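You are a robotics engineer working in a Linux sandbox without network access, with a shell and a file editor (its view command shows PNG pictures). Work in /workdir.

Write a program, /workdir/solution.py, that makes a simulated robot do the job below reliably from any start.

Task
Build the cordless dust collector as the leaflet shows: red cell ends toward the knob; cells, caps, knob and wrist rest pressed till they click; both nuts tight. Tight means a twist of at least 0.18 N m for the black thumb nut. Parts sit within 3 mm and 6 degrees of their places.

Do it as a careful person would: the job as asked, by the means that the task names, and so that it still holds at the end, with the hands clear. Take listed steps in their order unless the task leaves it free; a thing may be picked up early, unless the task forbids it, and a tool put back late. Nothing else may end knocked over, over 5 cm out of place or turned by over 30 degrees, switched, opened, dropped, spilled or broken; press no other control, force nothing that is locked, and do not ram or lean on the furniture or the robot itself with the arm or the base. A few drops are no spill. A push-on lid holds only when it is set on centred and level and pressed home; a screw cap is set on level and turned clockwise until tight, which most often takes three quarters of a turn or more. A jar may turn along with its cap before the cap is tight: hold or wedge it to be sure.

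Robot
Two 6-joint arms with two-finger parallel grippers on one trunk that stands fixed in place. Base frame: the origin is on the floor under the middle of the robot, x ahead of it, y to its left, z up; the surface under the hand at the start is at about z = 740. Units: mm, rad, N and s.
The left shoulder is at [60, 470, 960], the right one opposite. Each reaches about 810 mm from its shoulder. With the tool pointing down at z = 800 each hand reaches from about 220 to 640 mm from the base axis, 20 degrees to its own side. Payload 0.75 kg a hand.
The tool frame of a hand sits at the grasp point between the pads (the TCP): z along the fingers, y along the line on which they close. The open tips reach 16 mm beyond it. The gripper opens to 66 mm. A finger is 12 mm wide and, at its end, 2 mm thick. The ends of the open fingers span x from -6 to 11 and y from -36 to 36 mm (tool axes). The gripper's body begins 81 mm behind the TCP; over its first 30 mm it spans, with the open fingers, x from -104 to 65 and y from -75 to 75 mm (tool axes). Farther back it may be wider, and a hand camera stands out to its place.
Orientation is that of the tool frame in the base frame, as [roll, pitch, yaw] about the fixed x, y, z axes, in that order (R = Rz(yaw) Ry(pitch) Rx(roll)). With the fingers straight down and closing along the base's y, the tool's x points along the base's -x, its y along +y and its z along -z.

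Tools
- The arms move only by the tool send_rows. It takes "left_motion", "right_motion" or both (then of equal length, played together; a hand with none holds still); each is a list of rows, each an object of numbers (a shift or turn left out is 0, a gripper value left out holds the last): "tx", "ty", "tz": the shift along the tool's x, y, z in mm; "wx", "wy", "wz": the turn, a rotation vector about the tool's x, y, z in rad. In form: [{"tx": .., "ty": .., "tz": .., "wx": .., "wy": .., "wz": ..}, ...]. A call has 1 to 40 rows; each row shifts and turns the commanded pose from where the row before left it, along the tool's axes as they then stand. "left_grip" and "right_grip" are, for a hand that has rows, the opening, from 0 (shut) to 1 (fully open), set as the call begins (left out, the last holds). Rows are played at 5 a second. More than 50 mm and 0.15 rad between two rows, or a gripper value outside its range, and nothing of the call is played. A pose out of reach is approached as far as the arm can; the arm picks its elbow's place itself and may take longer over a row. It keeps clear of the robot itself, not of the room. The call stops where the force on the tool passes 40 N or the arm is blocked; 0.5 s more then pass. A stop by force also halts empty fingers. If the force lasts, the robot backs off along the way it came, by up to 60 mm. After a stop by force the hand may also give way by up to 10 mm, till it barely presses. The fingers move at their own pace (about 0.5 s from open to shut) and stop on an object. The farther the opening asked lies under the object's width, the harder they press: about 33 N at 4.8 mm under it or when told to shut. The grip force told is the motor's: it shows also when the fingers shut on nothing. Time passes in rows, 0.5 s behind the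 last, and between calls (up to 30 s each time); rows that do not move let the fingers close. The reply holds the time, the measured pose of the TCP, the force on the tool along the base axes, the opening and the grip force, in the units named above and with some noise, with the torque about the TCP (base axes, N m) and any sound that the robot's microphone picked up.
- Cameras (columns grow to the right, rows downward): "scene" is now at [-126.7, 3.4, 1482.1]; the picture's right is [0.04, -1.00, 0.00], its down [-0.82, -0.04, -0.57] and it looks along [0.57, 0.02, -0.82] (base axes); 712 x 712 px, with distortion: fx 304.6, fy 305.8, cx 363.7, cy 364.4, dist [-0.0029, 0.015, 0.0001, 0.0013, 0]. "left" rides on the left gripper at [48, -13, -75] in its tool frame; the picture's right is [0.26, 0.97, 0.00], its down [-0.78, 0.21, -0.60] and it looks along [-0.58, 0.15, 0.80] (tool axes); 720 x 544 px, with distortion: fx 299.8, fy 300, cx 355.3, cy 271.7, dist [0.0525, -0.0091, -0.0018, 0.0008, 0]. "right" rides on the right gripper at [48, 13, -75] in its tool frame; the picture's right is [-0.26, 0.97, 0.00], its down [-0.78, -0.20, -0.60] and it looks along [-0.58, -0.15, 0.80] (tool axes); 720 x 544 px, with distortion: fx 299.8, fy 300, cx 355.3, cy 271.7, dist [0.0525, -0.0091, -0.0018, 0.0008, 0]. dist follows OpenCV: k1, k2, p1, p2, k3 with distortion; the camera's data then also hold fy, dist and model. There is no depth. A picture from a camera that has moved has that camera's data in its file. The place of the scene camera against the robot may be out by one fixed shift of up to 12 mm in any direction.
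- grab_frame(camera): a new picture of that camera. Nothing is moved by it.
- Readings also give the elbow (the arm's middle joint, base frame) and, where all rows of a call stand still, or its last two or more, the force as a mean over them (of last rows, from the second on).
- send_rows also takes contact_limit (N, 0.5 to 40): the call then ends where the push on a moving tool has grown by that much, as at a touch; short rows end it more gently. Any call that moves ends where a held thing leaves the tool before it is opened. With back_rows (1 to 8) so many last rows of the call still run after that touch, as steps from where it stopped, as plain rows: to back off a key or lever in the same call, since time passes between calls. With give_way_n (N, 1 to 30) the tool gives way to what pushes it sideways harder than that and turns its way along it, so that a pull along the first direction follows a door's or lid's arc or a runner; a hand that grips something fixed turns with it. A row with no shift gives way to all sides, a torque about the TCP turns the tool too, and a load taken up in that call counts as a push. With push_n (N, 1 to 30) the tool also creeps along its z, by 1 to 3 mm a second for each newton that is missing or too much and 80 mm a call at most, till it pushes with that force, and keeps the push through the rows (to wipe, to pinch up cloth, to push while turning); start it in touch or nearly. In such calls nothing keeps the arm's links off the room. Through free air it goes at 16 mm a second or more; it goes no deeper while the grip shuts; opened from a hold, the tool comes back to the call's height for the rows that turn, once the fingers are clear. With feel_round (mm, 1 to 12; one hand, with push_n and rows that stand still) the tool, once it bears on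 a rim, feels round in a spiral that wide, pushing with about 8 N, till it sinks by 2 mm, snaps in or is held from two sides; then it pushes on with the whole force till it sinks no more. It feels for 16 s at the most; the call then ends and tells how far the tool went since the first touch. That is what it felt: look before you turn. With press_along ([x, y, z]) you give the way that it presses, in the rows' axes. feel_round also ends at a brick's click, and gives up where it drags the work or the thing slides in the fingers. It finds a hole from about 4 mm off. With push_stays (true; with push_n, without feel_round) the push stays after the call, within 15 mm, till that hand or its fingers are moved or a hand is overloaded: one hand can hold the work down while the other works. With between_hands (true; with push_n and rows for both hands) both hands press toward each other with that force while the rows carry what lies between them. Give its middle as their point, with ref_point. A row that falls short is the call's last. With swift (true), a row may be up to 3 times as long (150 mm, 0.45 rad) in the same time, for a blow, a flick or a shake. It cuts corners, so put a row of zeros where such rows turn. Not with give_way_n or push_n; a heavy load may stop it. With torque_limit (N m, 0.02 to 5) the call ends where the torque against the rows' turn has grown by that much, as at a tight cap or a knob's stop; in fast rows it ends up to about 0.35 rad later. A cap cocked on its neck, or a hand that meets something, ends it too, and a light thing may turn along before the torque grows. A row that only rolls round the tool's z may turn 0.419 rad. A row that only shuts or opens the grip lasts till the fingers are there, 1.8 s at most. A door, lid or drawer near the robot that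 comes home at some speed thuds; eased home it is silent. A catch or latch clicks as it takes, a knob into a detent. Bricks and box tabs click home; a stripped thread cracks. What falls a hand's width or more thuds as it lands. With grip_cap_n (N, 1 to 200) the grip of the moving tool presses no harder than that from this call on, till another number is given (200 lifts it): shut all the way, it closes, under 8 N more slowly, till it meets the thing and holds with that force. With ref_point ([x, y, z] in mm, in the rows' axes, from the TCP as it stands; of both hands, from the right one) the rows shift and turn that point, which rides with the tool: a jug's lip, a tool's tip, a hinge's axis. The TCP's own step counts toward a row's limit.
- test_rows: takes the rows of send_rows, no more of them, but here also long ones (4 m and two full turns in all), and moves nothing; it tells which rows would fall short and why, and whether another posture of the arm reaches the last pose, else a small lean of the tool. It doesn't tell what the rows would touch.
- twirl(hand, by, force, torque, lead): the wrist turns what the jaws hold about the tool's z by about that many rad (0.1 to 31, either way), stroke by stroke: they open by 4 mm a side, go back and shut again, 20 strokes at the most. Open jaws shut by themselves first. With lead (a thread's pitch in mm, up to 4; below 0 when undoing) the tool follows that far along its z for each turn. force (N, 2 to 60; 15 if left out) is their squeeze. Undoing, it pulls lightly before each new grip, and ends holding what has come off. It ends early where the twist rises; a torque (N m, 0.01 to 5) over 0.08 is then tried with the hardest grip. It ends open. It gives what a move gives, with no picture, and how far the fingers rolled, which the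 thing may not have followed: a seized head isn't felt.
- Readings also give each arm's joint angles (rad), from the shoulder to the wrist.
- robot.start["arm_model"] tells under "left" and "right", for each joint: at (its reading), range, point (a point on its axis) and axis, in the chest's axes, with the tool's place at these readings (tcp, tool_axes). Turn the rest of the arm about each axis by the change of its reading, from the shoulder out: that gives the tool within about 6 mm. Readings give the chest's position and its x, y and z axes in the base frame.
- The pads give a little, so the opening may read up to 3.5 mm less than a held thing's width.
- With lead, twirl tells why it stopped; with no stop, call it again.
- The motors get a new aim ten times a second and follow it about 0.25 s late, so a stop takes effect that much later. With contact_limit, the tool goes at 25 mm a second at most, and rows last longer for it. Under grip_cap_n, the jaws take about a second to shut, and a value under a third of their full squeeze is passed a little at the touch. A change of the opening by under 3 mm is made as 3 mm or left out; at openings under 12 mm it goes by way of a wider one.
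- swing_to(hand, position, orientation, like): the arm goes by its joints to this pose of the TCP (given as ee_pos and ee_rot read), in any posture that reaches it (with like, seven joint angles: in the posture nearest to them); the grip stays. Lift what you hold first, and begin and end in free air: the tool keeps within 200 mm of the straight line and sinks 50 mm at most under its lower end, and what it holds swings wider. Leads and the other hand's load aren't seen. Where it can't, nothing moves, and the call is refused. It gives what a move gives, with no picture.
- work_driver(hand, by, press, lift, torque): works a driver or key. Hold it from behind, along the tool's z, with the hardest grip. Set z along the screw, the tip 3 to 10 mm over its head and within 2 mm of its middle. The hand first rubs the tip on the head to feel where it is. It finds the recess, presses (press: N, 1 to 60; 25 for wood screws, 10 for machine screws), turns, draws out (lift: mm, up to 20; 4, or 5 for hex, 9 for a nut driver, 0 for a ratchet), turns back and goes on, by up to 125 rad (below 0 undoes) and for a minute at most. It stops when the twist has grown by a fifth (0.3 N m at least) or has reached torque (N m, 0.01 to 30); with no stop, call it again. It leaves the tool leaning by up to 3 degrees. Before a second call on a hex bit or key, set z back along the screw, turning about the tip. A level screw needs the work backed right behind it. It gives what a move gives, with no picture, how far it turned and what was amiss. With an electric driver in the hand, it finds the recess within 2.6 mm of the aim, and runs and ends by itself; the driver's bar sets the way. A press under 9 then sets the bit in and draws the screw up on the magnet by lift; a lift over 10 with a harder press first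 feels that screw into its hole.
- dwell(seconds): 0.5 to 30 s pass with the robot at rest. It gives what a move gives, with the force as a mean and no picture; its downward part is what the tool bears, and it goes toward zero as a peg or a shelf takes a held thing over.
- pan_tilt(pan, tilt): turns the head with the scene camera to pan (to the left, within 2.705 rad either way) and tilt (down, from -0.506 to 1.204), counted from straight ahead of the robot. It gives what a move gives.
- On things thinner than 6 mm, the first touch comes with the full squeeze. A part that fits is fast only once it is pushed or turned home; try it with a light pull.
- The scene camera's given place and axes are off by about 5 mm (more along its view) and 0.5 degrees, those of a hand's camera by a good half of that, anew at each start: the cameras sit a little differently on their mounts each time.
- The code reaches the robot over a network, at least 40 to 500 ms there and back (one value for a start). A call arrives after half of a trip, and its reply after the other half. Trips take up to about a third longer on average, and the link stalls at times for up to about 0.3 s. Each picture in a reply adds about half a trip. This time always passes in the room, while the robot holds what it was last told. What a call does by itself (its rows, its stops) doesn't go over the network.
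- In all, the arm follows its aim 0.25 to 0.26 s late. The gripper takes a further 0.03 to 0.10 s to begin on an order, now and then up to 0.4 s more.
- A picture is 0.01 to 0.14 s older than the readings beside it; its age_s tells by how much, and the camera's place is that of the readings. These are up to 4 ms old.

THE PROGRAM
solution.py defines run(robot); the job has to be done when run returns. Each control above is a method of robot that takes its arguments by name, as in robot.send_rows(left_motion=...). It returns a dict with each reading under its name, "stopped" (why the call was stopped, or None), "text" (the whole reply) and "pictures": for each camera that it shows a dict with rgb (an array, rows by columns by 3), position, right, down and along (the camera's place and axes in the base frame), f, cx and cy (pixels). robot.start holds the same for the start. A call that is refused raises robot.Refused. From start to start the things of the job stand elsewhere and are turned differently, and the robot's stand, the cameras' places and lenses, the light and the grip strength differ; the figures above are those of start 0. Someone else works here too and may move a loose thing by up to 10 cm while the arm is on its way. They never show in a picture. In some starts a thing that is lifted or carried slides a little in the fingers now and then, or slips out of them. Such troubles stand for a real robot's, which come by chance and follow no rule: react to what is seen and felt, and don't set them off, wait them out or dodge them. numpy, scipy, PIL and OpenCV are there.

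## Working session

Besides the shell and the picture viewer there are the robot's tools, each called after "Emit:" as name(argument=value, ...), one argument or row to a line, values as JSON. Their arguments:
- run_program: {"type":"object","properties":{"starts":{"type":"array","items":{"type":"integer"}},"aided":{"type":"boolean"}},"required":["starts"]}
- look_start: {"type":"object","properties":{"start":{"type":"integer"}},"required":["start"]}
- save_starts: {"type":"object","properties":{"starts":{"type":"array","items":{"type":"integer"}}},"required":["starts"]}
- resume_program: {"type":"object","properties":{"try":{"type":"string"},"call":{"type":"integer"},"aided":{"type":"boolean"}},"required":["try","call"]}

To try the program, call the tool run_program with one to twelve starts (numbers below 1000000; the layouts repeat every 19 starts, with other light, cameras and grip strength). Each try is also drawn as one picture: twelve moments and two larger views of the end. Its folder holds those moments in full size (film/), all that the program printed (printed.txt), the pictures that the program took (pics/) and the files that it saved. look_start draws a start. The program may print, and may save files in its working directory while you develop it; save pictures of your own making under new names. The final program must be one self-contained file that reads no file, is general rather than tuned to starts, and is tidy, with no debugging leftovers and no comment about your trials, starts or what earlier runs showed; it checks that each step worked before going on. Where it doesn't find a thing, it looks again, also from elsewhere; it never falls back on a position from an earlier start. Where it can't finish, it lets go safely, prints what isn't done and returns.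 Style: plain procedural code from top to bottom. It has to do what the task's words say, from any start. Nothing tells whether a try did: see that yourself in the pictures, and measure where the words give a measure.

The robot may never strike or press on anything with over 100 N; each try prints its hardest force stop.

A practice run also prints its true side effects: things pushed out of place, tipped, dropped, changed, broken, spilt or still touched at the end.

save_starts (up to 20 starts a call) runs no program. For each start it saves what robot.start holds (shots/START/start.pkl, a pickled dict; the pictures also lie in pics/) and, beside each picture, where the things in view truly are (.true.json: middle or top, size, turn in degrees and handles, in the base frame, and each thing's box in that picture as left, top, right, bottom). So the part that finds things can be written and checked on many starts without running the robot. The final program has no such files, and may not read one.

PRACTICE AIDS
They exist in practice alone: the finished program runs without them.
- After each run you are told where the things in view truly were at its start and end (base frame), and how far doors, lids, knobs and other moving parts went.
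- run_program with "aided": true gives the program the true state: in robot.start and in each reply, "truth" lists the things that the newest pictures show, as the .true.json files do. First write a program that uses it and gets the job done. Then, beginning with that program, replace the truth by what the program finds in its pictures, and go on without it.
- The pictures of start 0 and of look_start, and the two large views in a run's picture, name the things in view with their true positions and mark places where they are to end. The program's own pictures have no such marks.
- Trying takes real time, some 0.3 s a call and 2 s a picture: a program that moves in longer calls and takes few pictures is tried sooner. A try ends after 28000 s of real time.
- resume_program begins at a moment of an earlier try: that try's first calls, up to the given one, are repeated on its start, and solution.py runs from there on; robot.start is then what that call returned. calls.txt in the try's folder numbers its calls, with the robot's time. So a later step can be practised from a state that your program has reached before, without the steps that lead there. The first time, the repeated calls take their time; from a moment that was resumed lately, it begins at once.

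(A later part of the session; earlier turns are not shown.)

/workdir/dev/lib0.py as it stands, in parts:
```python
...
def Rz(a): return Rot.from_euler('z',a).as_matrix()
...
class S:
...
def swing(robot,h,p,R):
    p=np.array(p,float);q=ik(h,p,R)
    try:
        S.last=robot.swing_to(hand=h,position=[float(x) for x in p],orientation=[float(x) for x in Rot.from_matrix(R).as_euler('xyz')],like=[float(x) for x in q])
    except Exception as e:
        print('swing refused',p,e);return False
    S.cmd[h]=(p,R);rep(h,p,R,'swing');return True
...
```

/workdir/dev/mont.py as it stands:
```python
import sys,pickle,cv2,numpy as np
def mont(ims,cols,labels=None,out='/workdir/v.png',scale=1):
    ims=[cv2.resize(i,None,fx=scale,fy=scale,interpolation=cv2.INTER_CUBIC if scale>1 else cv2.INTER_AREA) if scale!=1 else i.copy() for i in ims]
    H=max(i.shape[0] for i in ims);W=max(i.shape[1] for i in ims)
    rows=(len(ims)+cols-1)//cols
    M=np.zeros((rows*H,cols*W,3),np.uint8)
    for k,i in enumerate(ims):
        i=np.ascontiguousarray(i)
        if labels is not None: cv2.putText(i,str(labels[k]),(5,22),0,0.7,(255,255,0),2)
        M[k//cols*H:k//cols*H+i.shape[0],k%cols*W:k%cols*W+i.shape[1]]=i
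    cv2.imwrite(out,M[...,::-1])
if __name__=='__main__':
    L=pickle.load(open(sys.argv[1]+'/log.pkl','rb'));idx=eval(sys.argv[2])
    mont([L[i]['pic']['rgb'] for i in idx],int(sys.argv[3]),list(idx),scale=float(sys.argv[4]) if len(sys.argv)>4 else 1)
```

View /workdir/v.png

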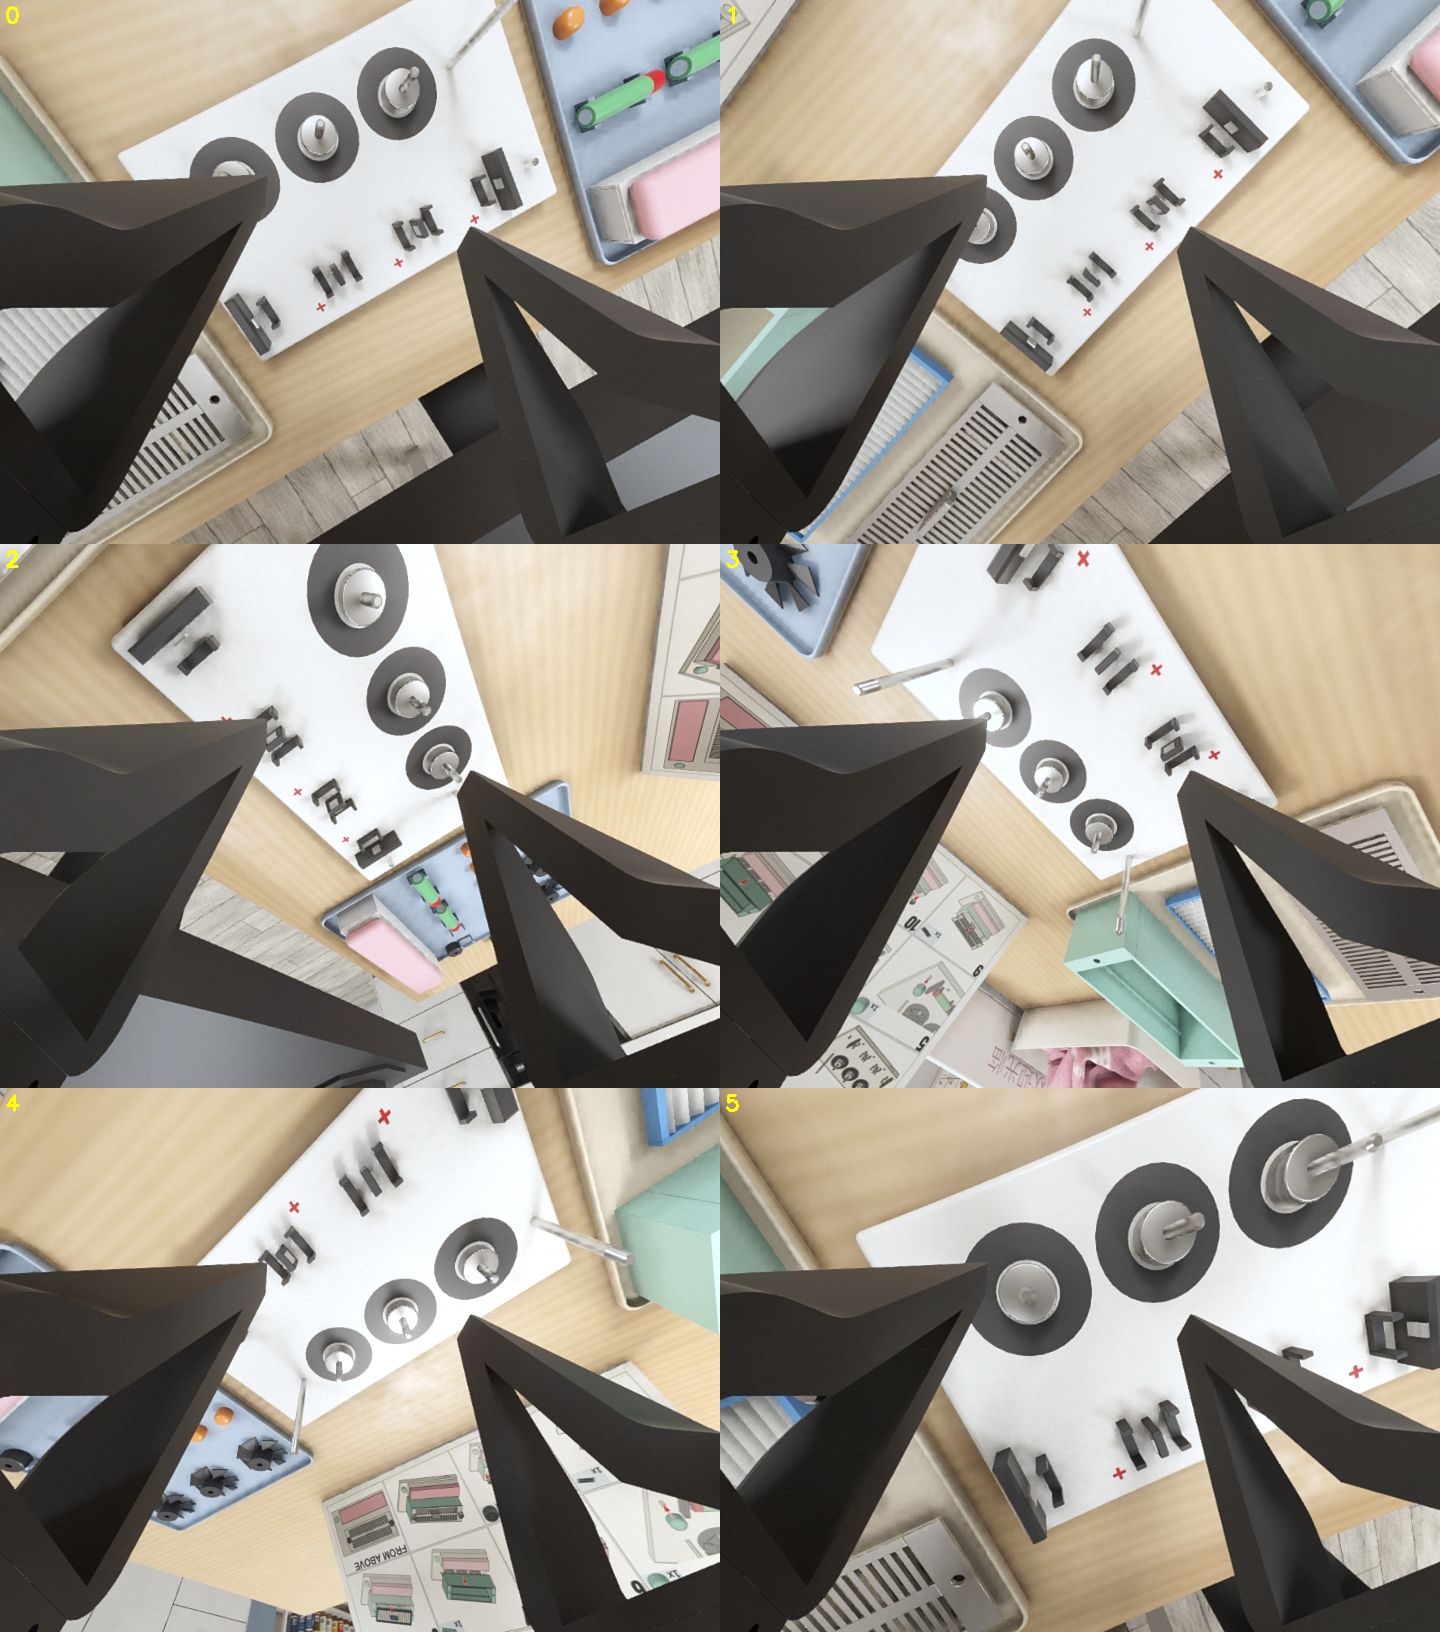

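```bash
cd /workdir; python3 dev/mont.py runs/004_start0 "range(7,15)" 2; cp v.png v2.png; python3 dev/mont.py runs/004_start0 "range(15,21)" 2; cp v.png v3.png;  python3 dev/mont.py runs/004_start0 "range(21,33)" 3 0.9
```

```text
(no output)
```

View /workdir/v2.png

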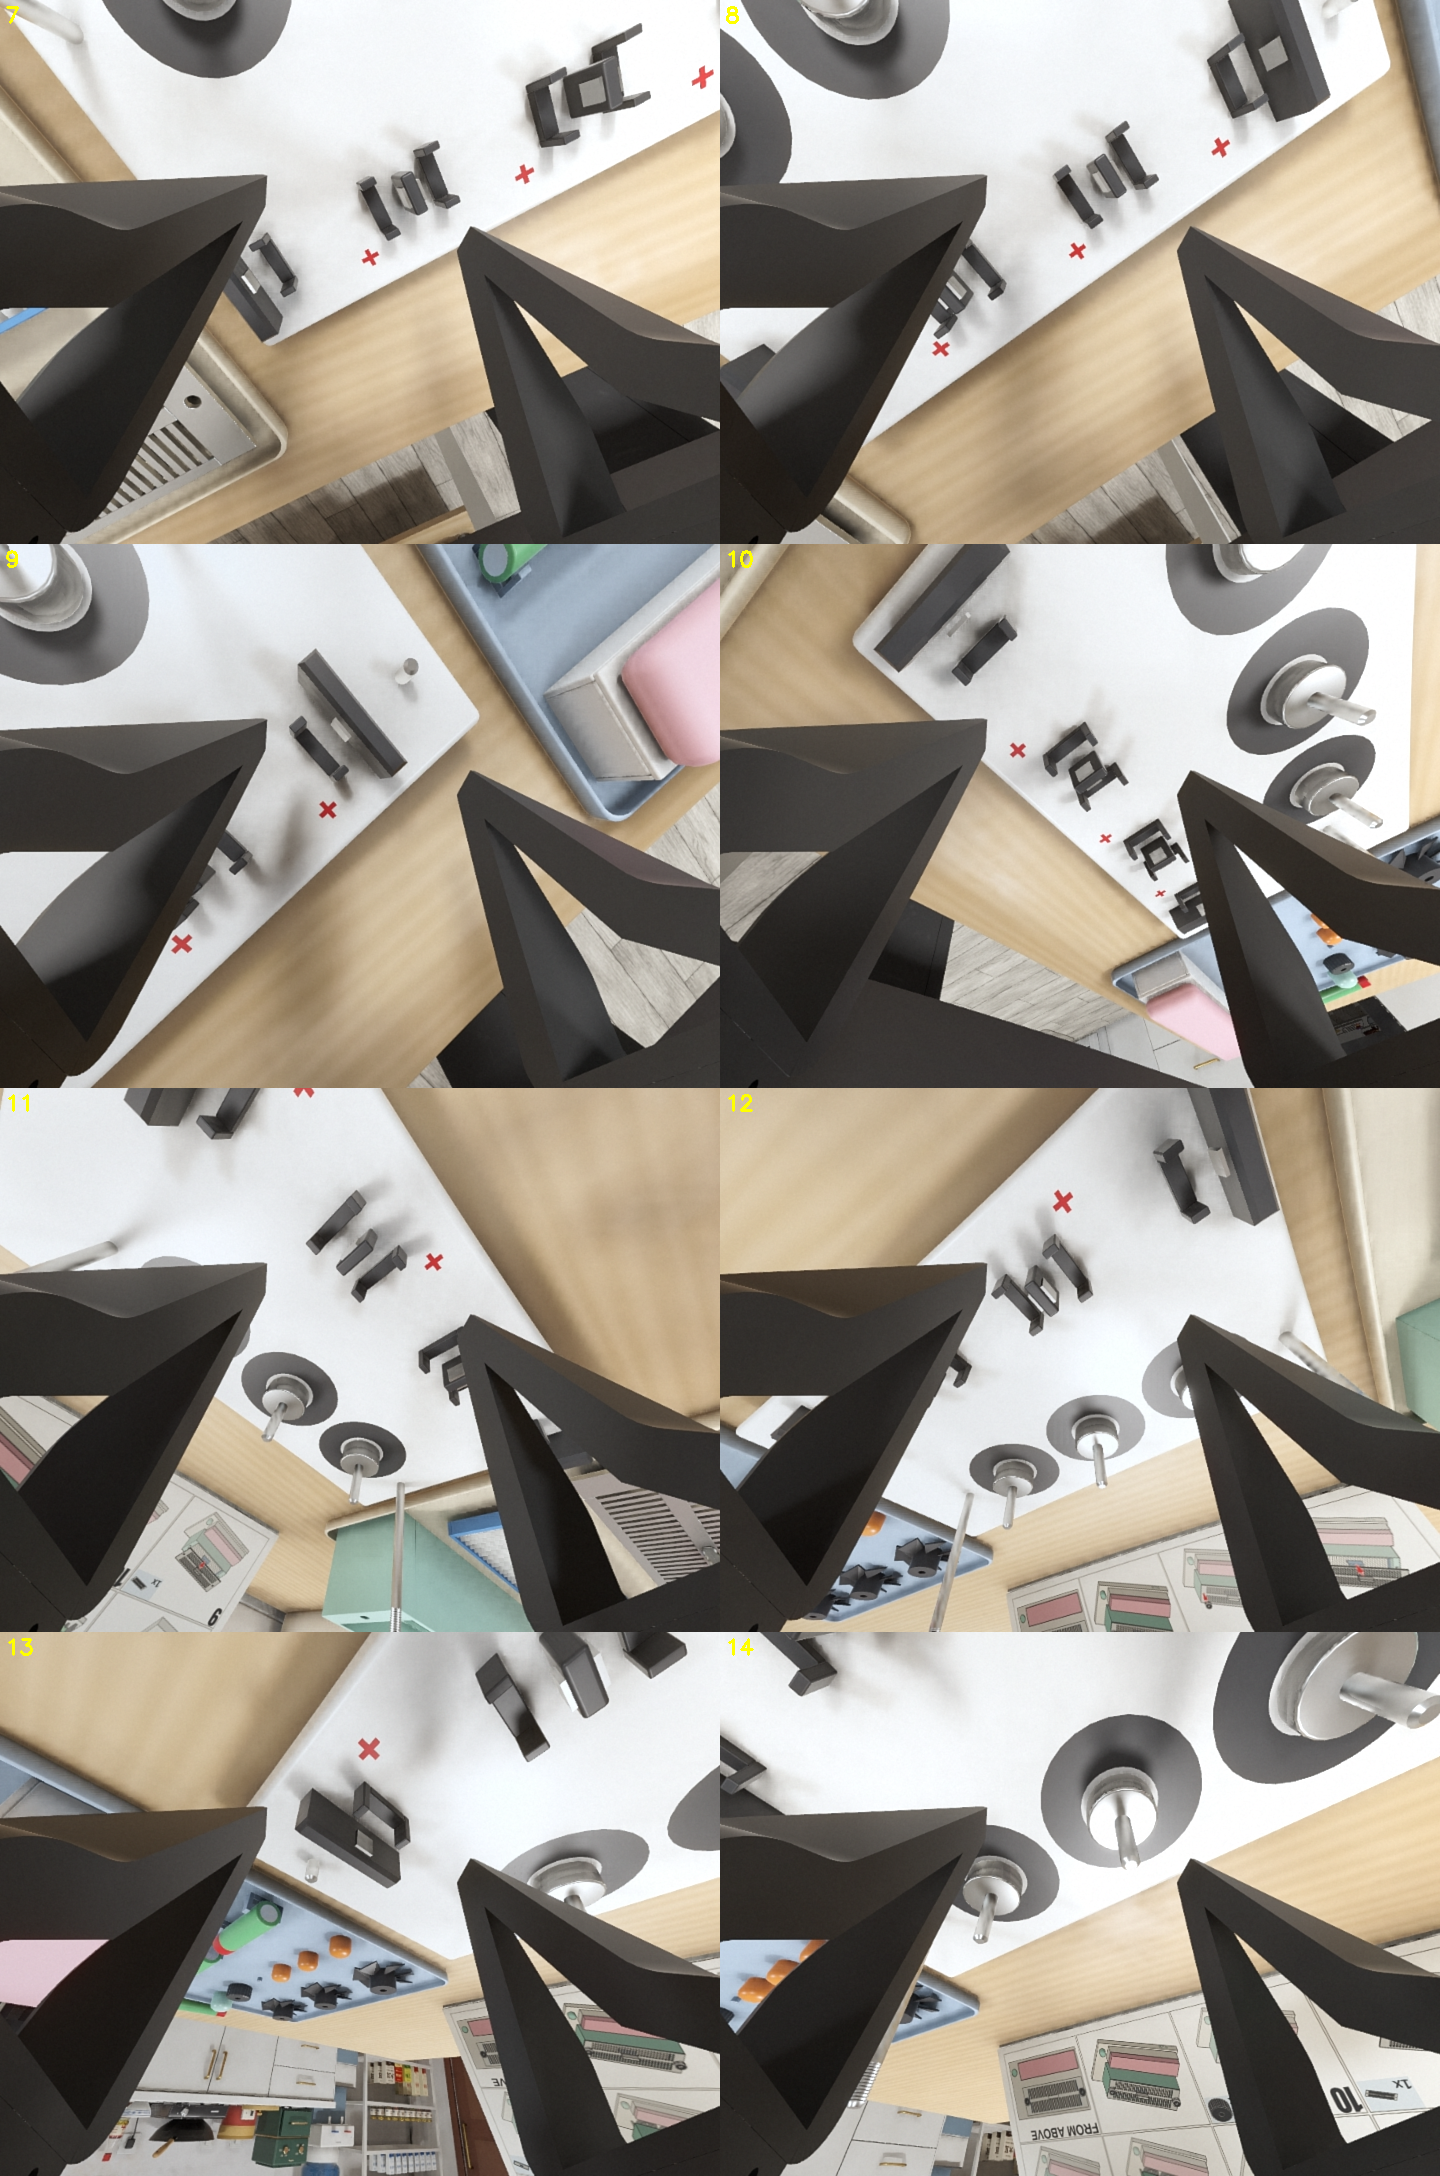

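View /workdir/v3.png

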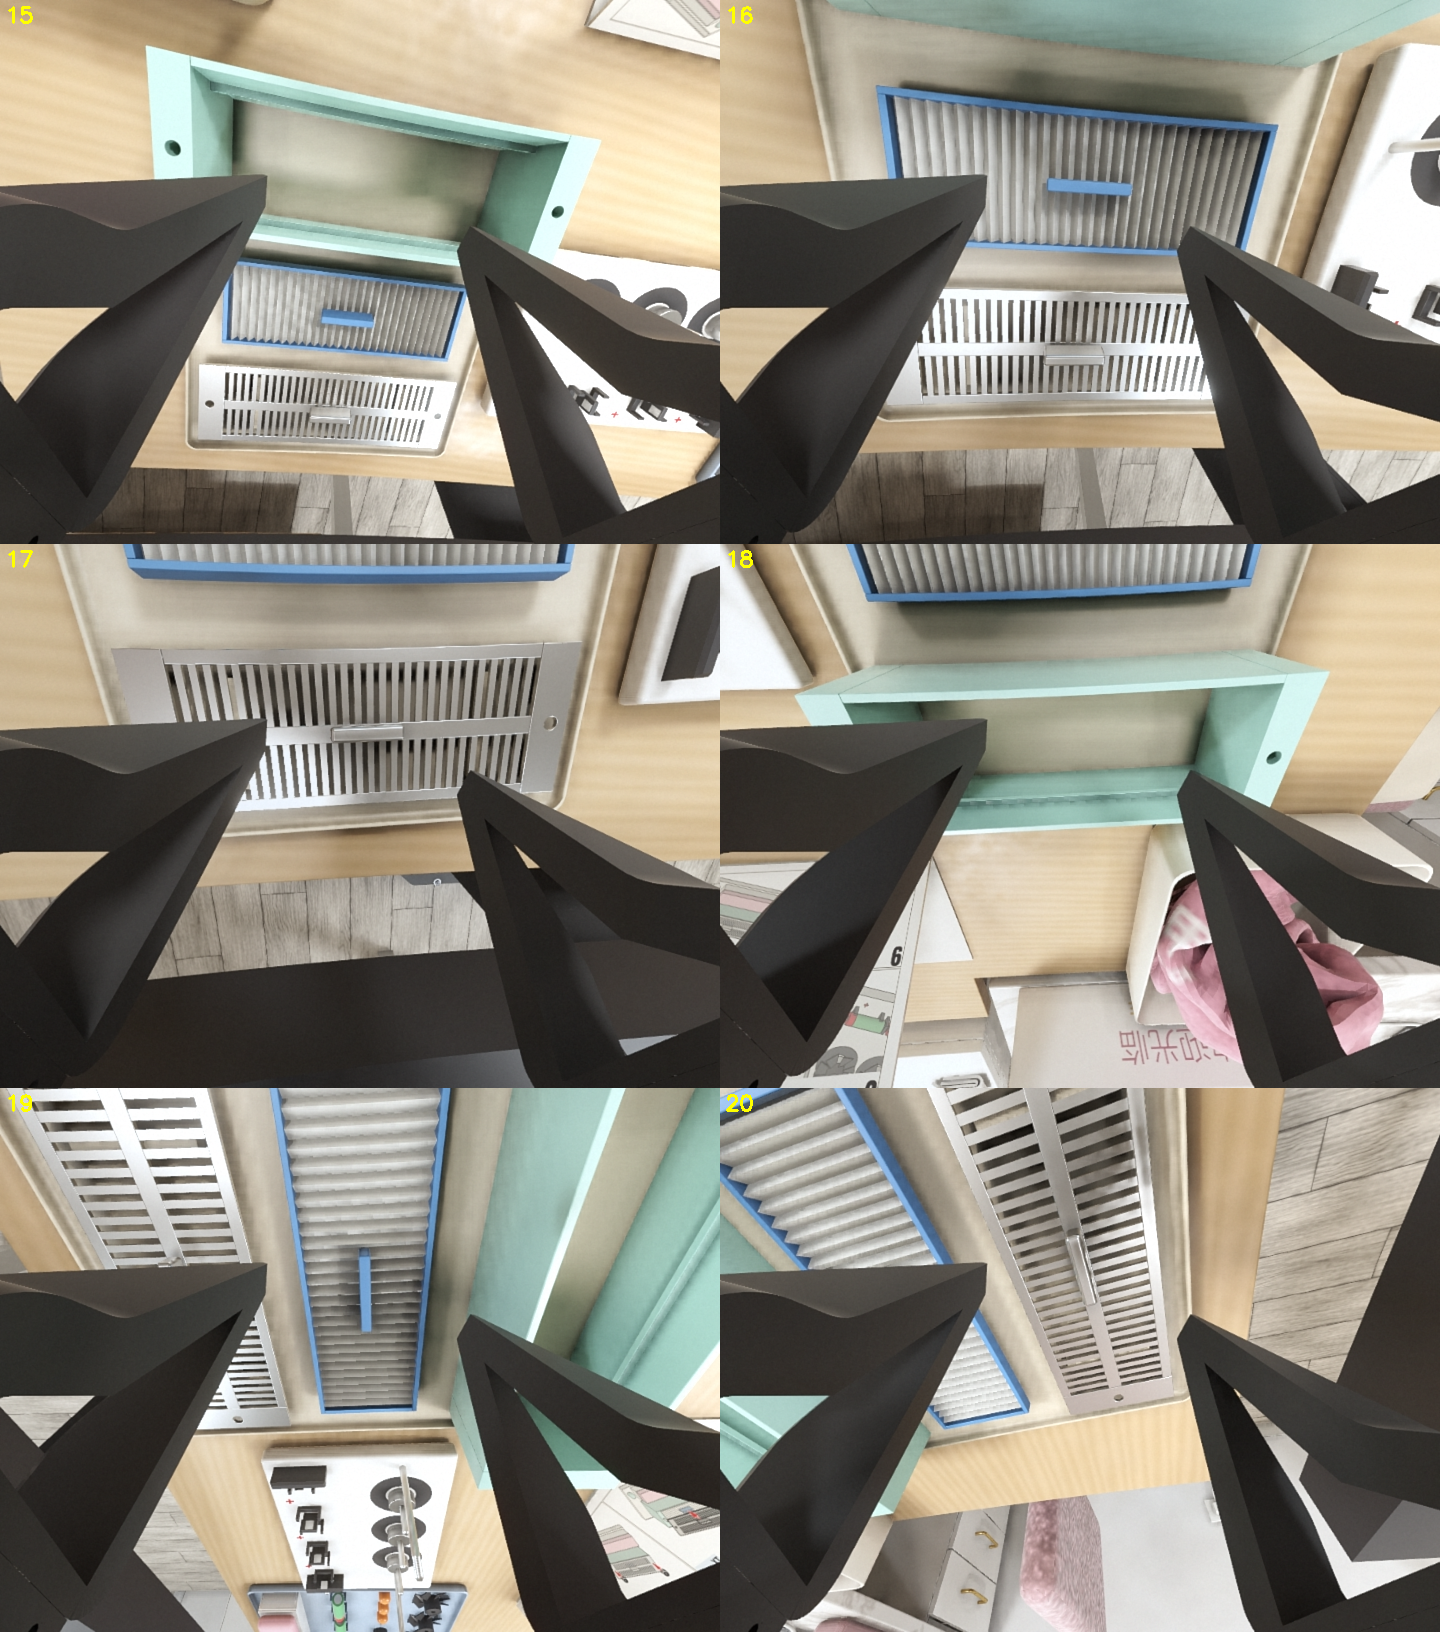

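View /workdir/v.png

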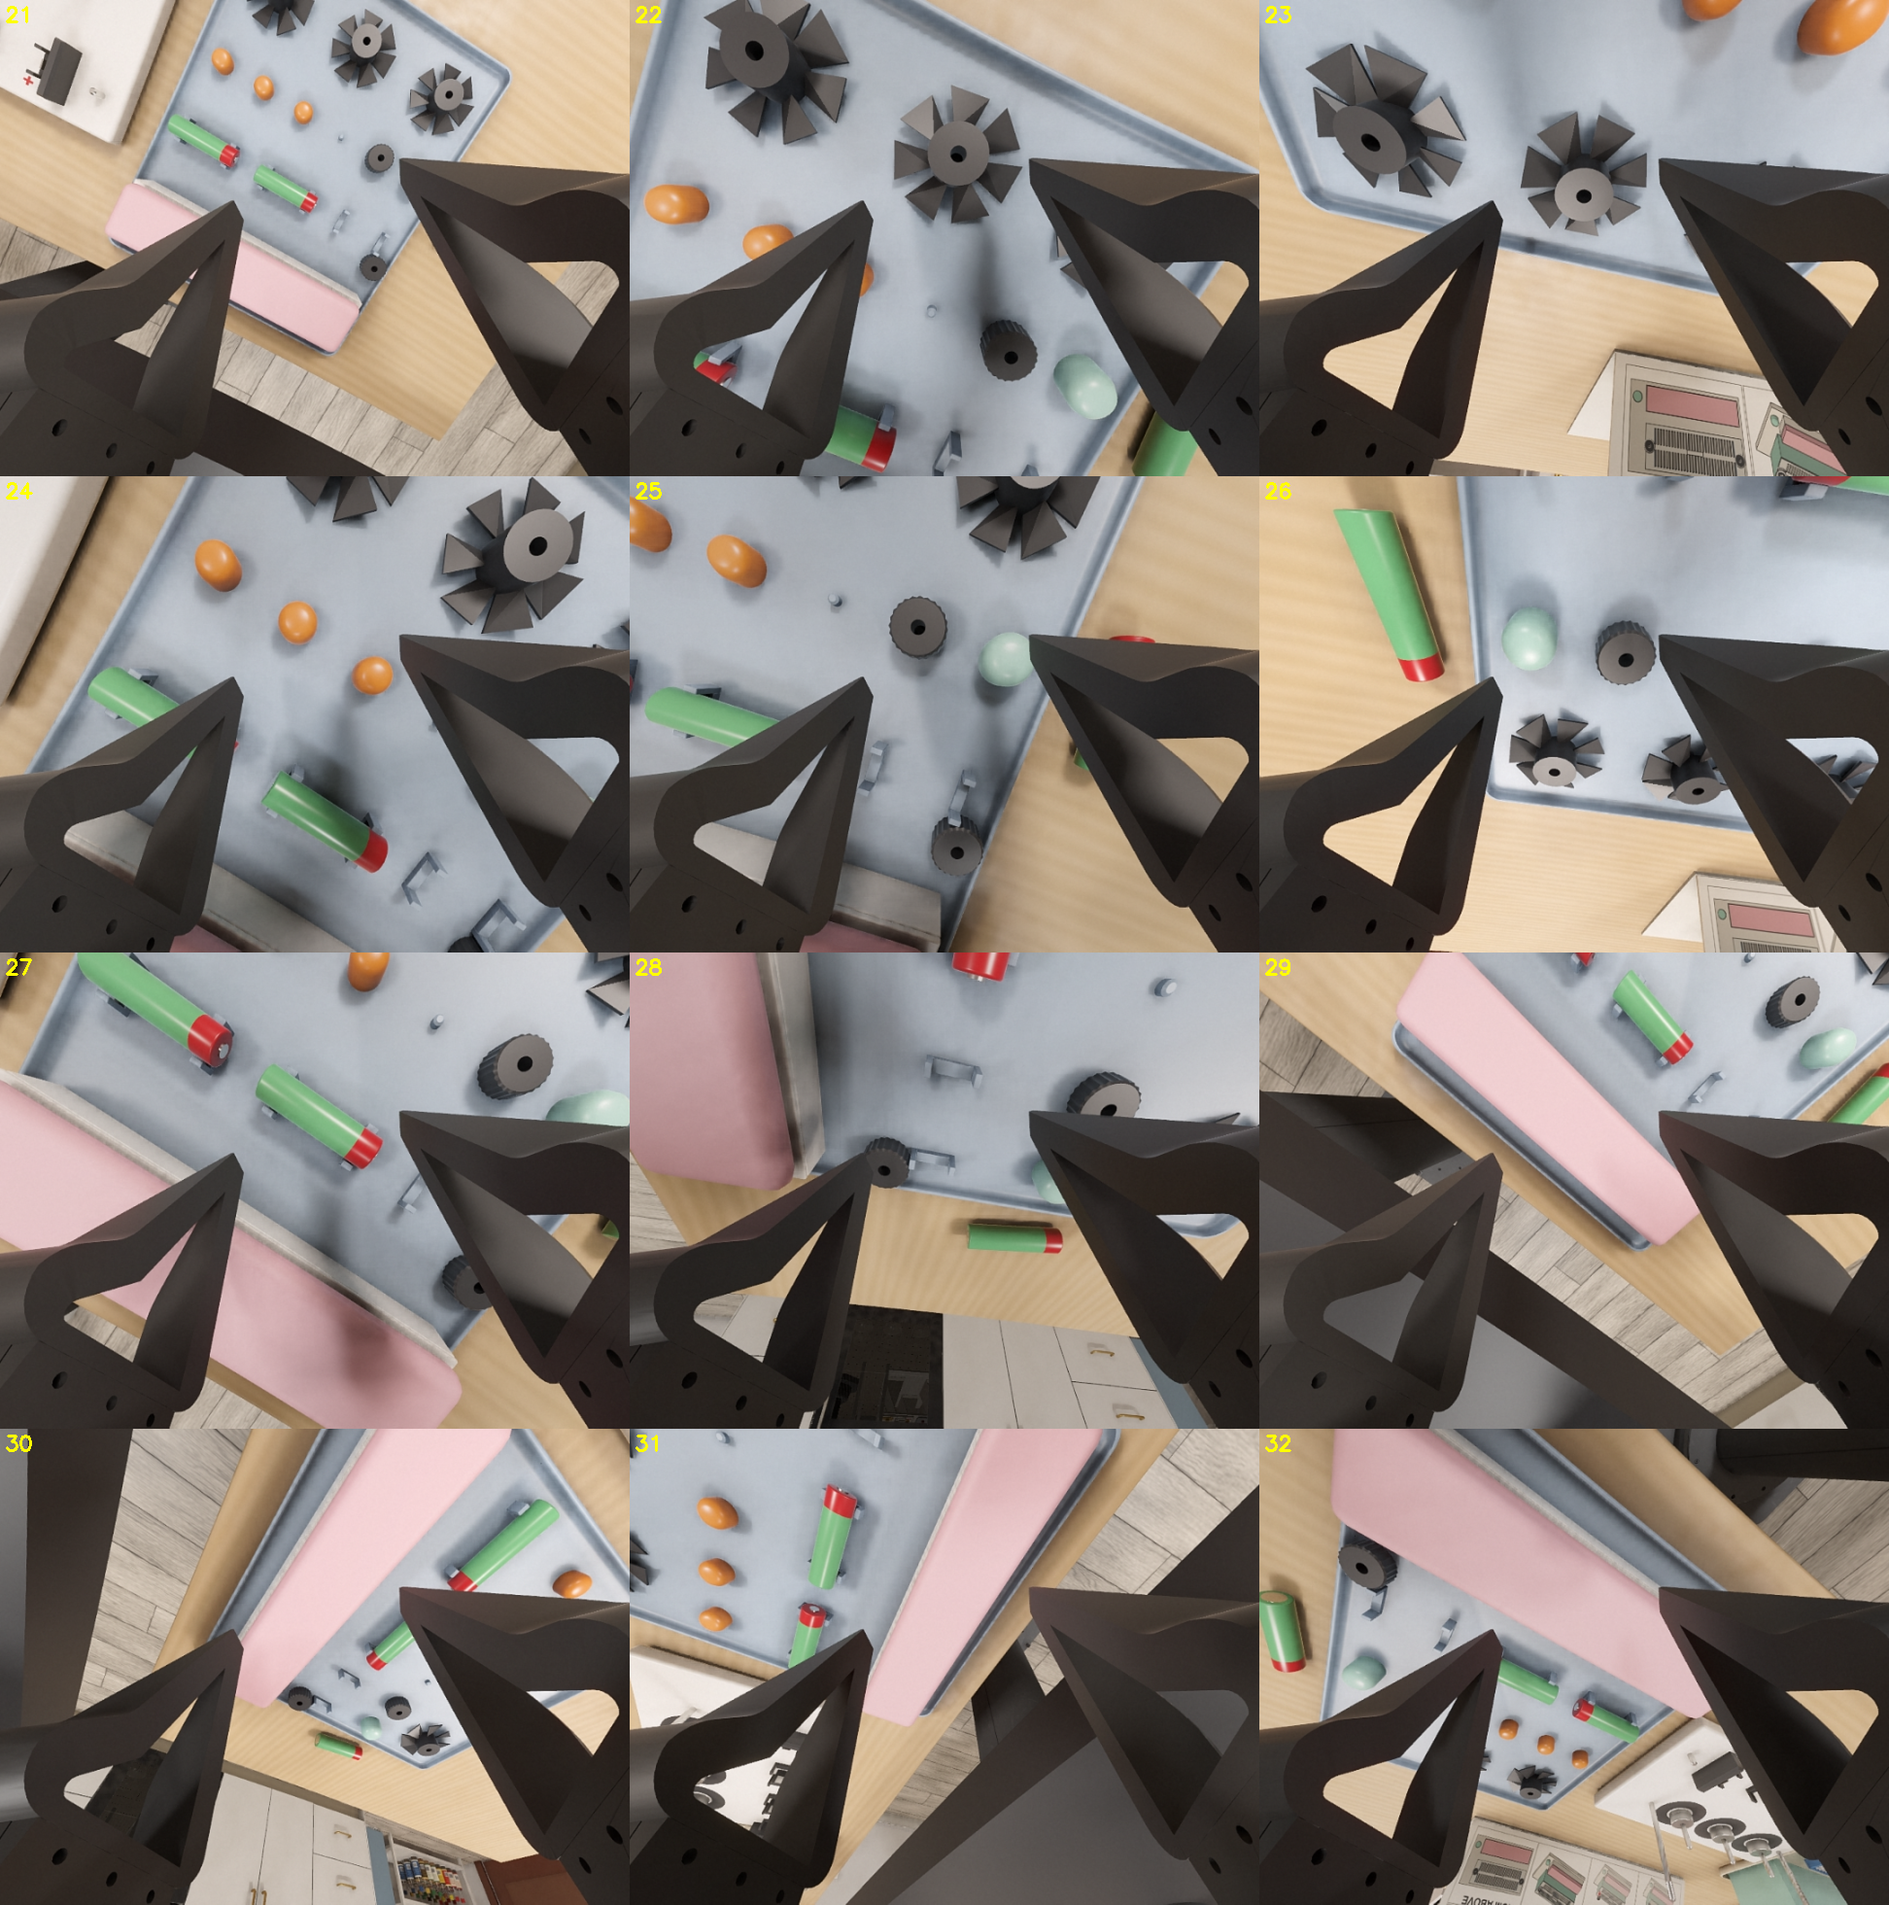

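```bash
cd /workdir; cat > dev/vis0.py <<'EOF'
import sys; sys.path.insert(0,'/workdir/dev')
from lib0 import *
from mont import mont
from scipy.optimize import least_squares
from scipy.ndimage import map_coordinates
def T_(R=None,p=None):
    T=np.eye(4)
    if R is not None:T[:3,:3]=R
    if p is not None:T[:3,3]=p
    return T
def inv(T):
    return T_(T[:3,:3].T,-T[:3,:3].T@T[:3,3])
def ex(v): return T_(Rot.from_rotvec(v[3:]).as_matrix(),v[:3])
def lg(T): return np.r_[T[:3,3],Rot.from_matrix(T[:3,:3]).as_rotvec()]
def ap(T,P): return np.asarray(P,float)@T[:3,:3].T+T[:3,3]
def camT(pic):
    u,_,vt=np.linalg.svd(np.array([pic['right'],pic['down'],pic['along']]).T)
    return T_(u@vt,pic['position'])
def proj(pic,P):
    z=np.maximum(P[...,2],1e-3);x=P[...,0]/z;y=P[...,1]/z
    k1,k2,p1,p2,k3=pic['dist'];r2=np.minimum(x*x+y*y,3.0);d=1+r2*(k1+r2*(k2+r2*k3))
    return np.stack([pic['f']*(x*d+2*p1*x*y+p2*(r2+2*x*x))+pic['cx'],pic['fy']*(y*d+p1*(r2+2*y*y)+2*p2*x*y)+pic['cy']],-1)
def rays(pic,uv):
    K=np.array([[pic['f'],0,pic['cx']],[0,pic['fy'],pic['cy']],[0,0,1]])
    n=cv2.undistortPointsIter(np.asarray(uv,float).reshape(-1,1,2),K,np.array(pic['dist'],float),None,None,(3,30,1e-6)).reshape(-1,2)
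    return np.c_[n,np.ones(len(n))]
def onplane(pic,T,uv,z):
    d=rays(pic,uv)@T[:3,:3].T
    return T[:3,3]+d*((z-T[2,3])/d[:,2])[:,None]
def rectify(pic,T,xr,yr,z,s=3,axes=(0,1,2),grid=10):
    X,Y=np.meshgrid(np.arange(xr[0],xr[1],1/s),np.arange(yr[1],yr[0],-1/s))
    P=np.zeros(X.shape+(3,));P[...,axes[0]]=X;P[...,axes[1]]=Y;P[...,axes[2]]=z
    uv=proj(pic,ap(inv(T),P)).astype(np.float32)
    im=cv2.remap(pic['rgb'],uv[...,0],uv[...,1],cv2.INTER_CUBIC)
    if grid:
        o=im.copy()
        for x in range(int(np.ceil(xr[0]/grid))*grid,int(xr[1]),grid):
            c=int(round((x-xr[0])*s));cv2.line(o,(c,0),(c,o.shape[0]),(0,0,255),1);cv2.putText(im,str(x),(c+1,im.shape[0]-3),0,0.35,(255,0,255),1)
        for y in range(int(np.ceil(yr[0]/grid))*grid,int(yr[1]),grid):
            c=int(round((yr[1]-y)*s));cv2.line(o,(0,c),(o.shape[1],c),(0,0,255),1);cv2.putText(im,str(y),(1,c-1),0,0.35,(255,0,255),1)
        im=cv2.addWeighted(im,0.75,o,0.25,0)
    return im
EOF
python3 - <<'EOF'
import sys; sys.path.insert(0,'/workdir/dev')
from vis0 import *
L=pickle.load(open('/workdir/runs/004_start0/log.pkl','rb'))
B=T_(Rz(np.radians(-88)),[431,62,740])
pic=L[0]['pic']
# plate corners in picture 0 (three) and plus marks
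T=inv(B)@camT(pic)
print(T)
for i,pts in [(0,[(118,155),(264,360),(557,192),(321,307),(398,262),(474,219),(320,137),(397,93),(235,180)]),(1,[(332,374),(590,106),(367,312),(429,246),(498,174),(313,157),(373,84)])]:
    pic=L[i]['pic'];T=inv(B)@camT(pic)
    print(np.round(onplane(pic,T,pts,16),1))
EOF
```

```text
[[ 8.84035725e-01 -4.56351925e-01  1.01112597e-01 -5.88212893e+01]
 [-4.20924624e-01 -8.71305436e-01 -2.52288127e-01 -2.44865827e+00]
 [ 2.03232127e-01  1.80470935e-01 -9.62354895e-01  2.63400000e+02]
 [ 0.00000000e+00  0.00000000e+00  0.00000000e+00  1.00000000e+00]]
[[-143.4   80.4   16. ]
 [-135.2  -99.2   16. ]
 [ 166.7  -88.1   16. ]
 [ -72.6  -81.1   16. ]
 [   4.8  -77.3   16. ]
 [  83.7  -74.4   16. ]
 [ -12.3   40.    16. ]
 [  57.2   44.8   16. ]
 [ -84.    37.5   16. ]]
[[-135.  -100.5   16. ]
 [ 164.5  -88.6   16. ]
 [ -73.4  -82.6   16. ]
 [   3.6  -79.3   16. ]
 [  82.3  -76.4   16. ]
 [ -14.2   38.4   16. ]
 [  56.6   42.4   16. ]]
```

```bash
cd /workdir; cat > dev/ba0.py <<'EOF'
import sys; sys.path.insert(0,'/workdir/dev')
from vis0 import *
L=pickle.load(open('/workdir/runs/004_start0/log.pkl','rb'))
B=T_(Rz(np.radians(-88)),[431,62,760])
def fmask(h):
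    ims=np.array([l['pic']['rgb'].max(2) for l in L if l['h']==h])
    m=(np.percentile(ims,85,axis=0)<135).astype(np.uint8)
    return cv2.dilate(cv2.morphologyEx(m,cv2.MORPH_OPEN,np.ones((5,5))),np.ones((7,7)))
FM=fmask('left')
def model(g):
    cx,cy,pitch,r,px,py,pp,a,b=g
    P=[];Tn=[];K=[]
    t=np.linspace(0,2*np.pi,60,endpoint=False)
    for k in(-1,0,1):
        P.append(np.c_[cx+k*pitch+r*np.cos(t),cy+r*np.sin(t),0*t]);Tn.append(np.c_[np.cos(t),np.sin(t),0*t]);K+=[0]*60
        for q in range(4):
            R=Rz(q*np.pi/2)
            p=np.array([[a,0,0],[(a+b)/2+.3,b,0],[(a+b)/2+.3,-b,0]]);n=np.array([[1,0,0],[0,1,0],[0,-1,0.]])
            P.append(p@R.T+[px+k*pp,py,0]);Tn.append(n@R.T);K+=[1]*3
    return np.vstack(P),np.vstack(Tn),np.array(K)
def search(pic,T,P,N,K,w):
    C=ap(inv(T),P);uv=proj(pic,C);tn=np.cross(N,[0,0,1]);t2=proj(pic,ap(inv(T),P+0.1*tn))-uv
    n=np.c_[-t2[:,1],t2[:,0]];n/=np.linalg.norm(n,axis=1)[:,None];n*=np.sign((n*(proj(pic,ap(inv(T),P+0.1*N))-uv)).sum(1))[:,None]
    ok=(C[:,2]>20)&(uv[:,0]>3)&(uv[:,0]<716)&(uv[:,1]>3)&(uv[:,1]<540)
    ok[ok]&=FM[uv[ok,1].astype(int),uv[ok,0].astype(int)]==0
    s=np.arange(-w-1,w+1.01,0.25);S=uv[:,None]+n[:,None]*s[None,:,None]
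    g=cv2.GaussianBlur(pic['rgb'][...,1].astype(np.float32),(0,0),0.6)
    v=map_coordinates(g,[S[...,1],S[...,0]],order=3,mode='nearest');d=v[:,8:]-v[:,:-8]
    j=d.argmax(1);ok&=(d.max(1)>35)&(j>0)&(j<d.shape[1]-1);j=np.clip(j,1,d.shape[1]-2);i=np.arange(len(j))
    a,b,c=d[i,j-1],d[i,j],d[i,j+1];off=s[4:-4][j]+0.25*0.5*(a-c)/(a-2*b+c-1e-9)
    return uv+n*off[:,None],n,ok
g=np.array([-13,42,68,31,-1,-75,75.5,4,1.])
# initial poses
T0=inv(B)@camT(L[0]['pic'])
pts=np.array([(321,307),(398,262),(474,219),(118,155),(264,360),(557,192)],float)
W=np.array([[-76.5,-75,0],[-1,-75,0],[74.5,-75,0],[-145,90,0],[-145,-90,0],[145,-90,0]])
r=least_squares(lambda v:(proj(L[0]['pic'],ap(inv(T0@ex(v)),W))-pts).ravel(),np.zeros(6));print(r.x,r.fun.round(1))
T=T0@ex(r.x);D=r.x
print(onplane(L[0]['pic'],T,pts,0).round(1))
im=rectify(L[0]['pic'],T,(-160,160),(-100,100),0,4)
mont([im],1)
EOF
python3 dev/ba0.py
```

```text
[14.04109114 -4.51399016 -1.20172318 -0.01988394 -0.07686604  0.03417265] [ 1.4 -2.3  1.5 -0.5  2.7 -0.7 -0.6  2.5 -3.5 -1.1 -1.2  1.3]
[[ -78.5  -76.2    0. ]
 [  -2.3  -74.7   -0. ]
 [  72.2  -74.4    0. ]
 [-143.7   91.2    0. ]
 [-143.1  -92.4    0. ]
 [ 146.4  -89.5    0. ]]
```

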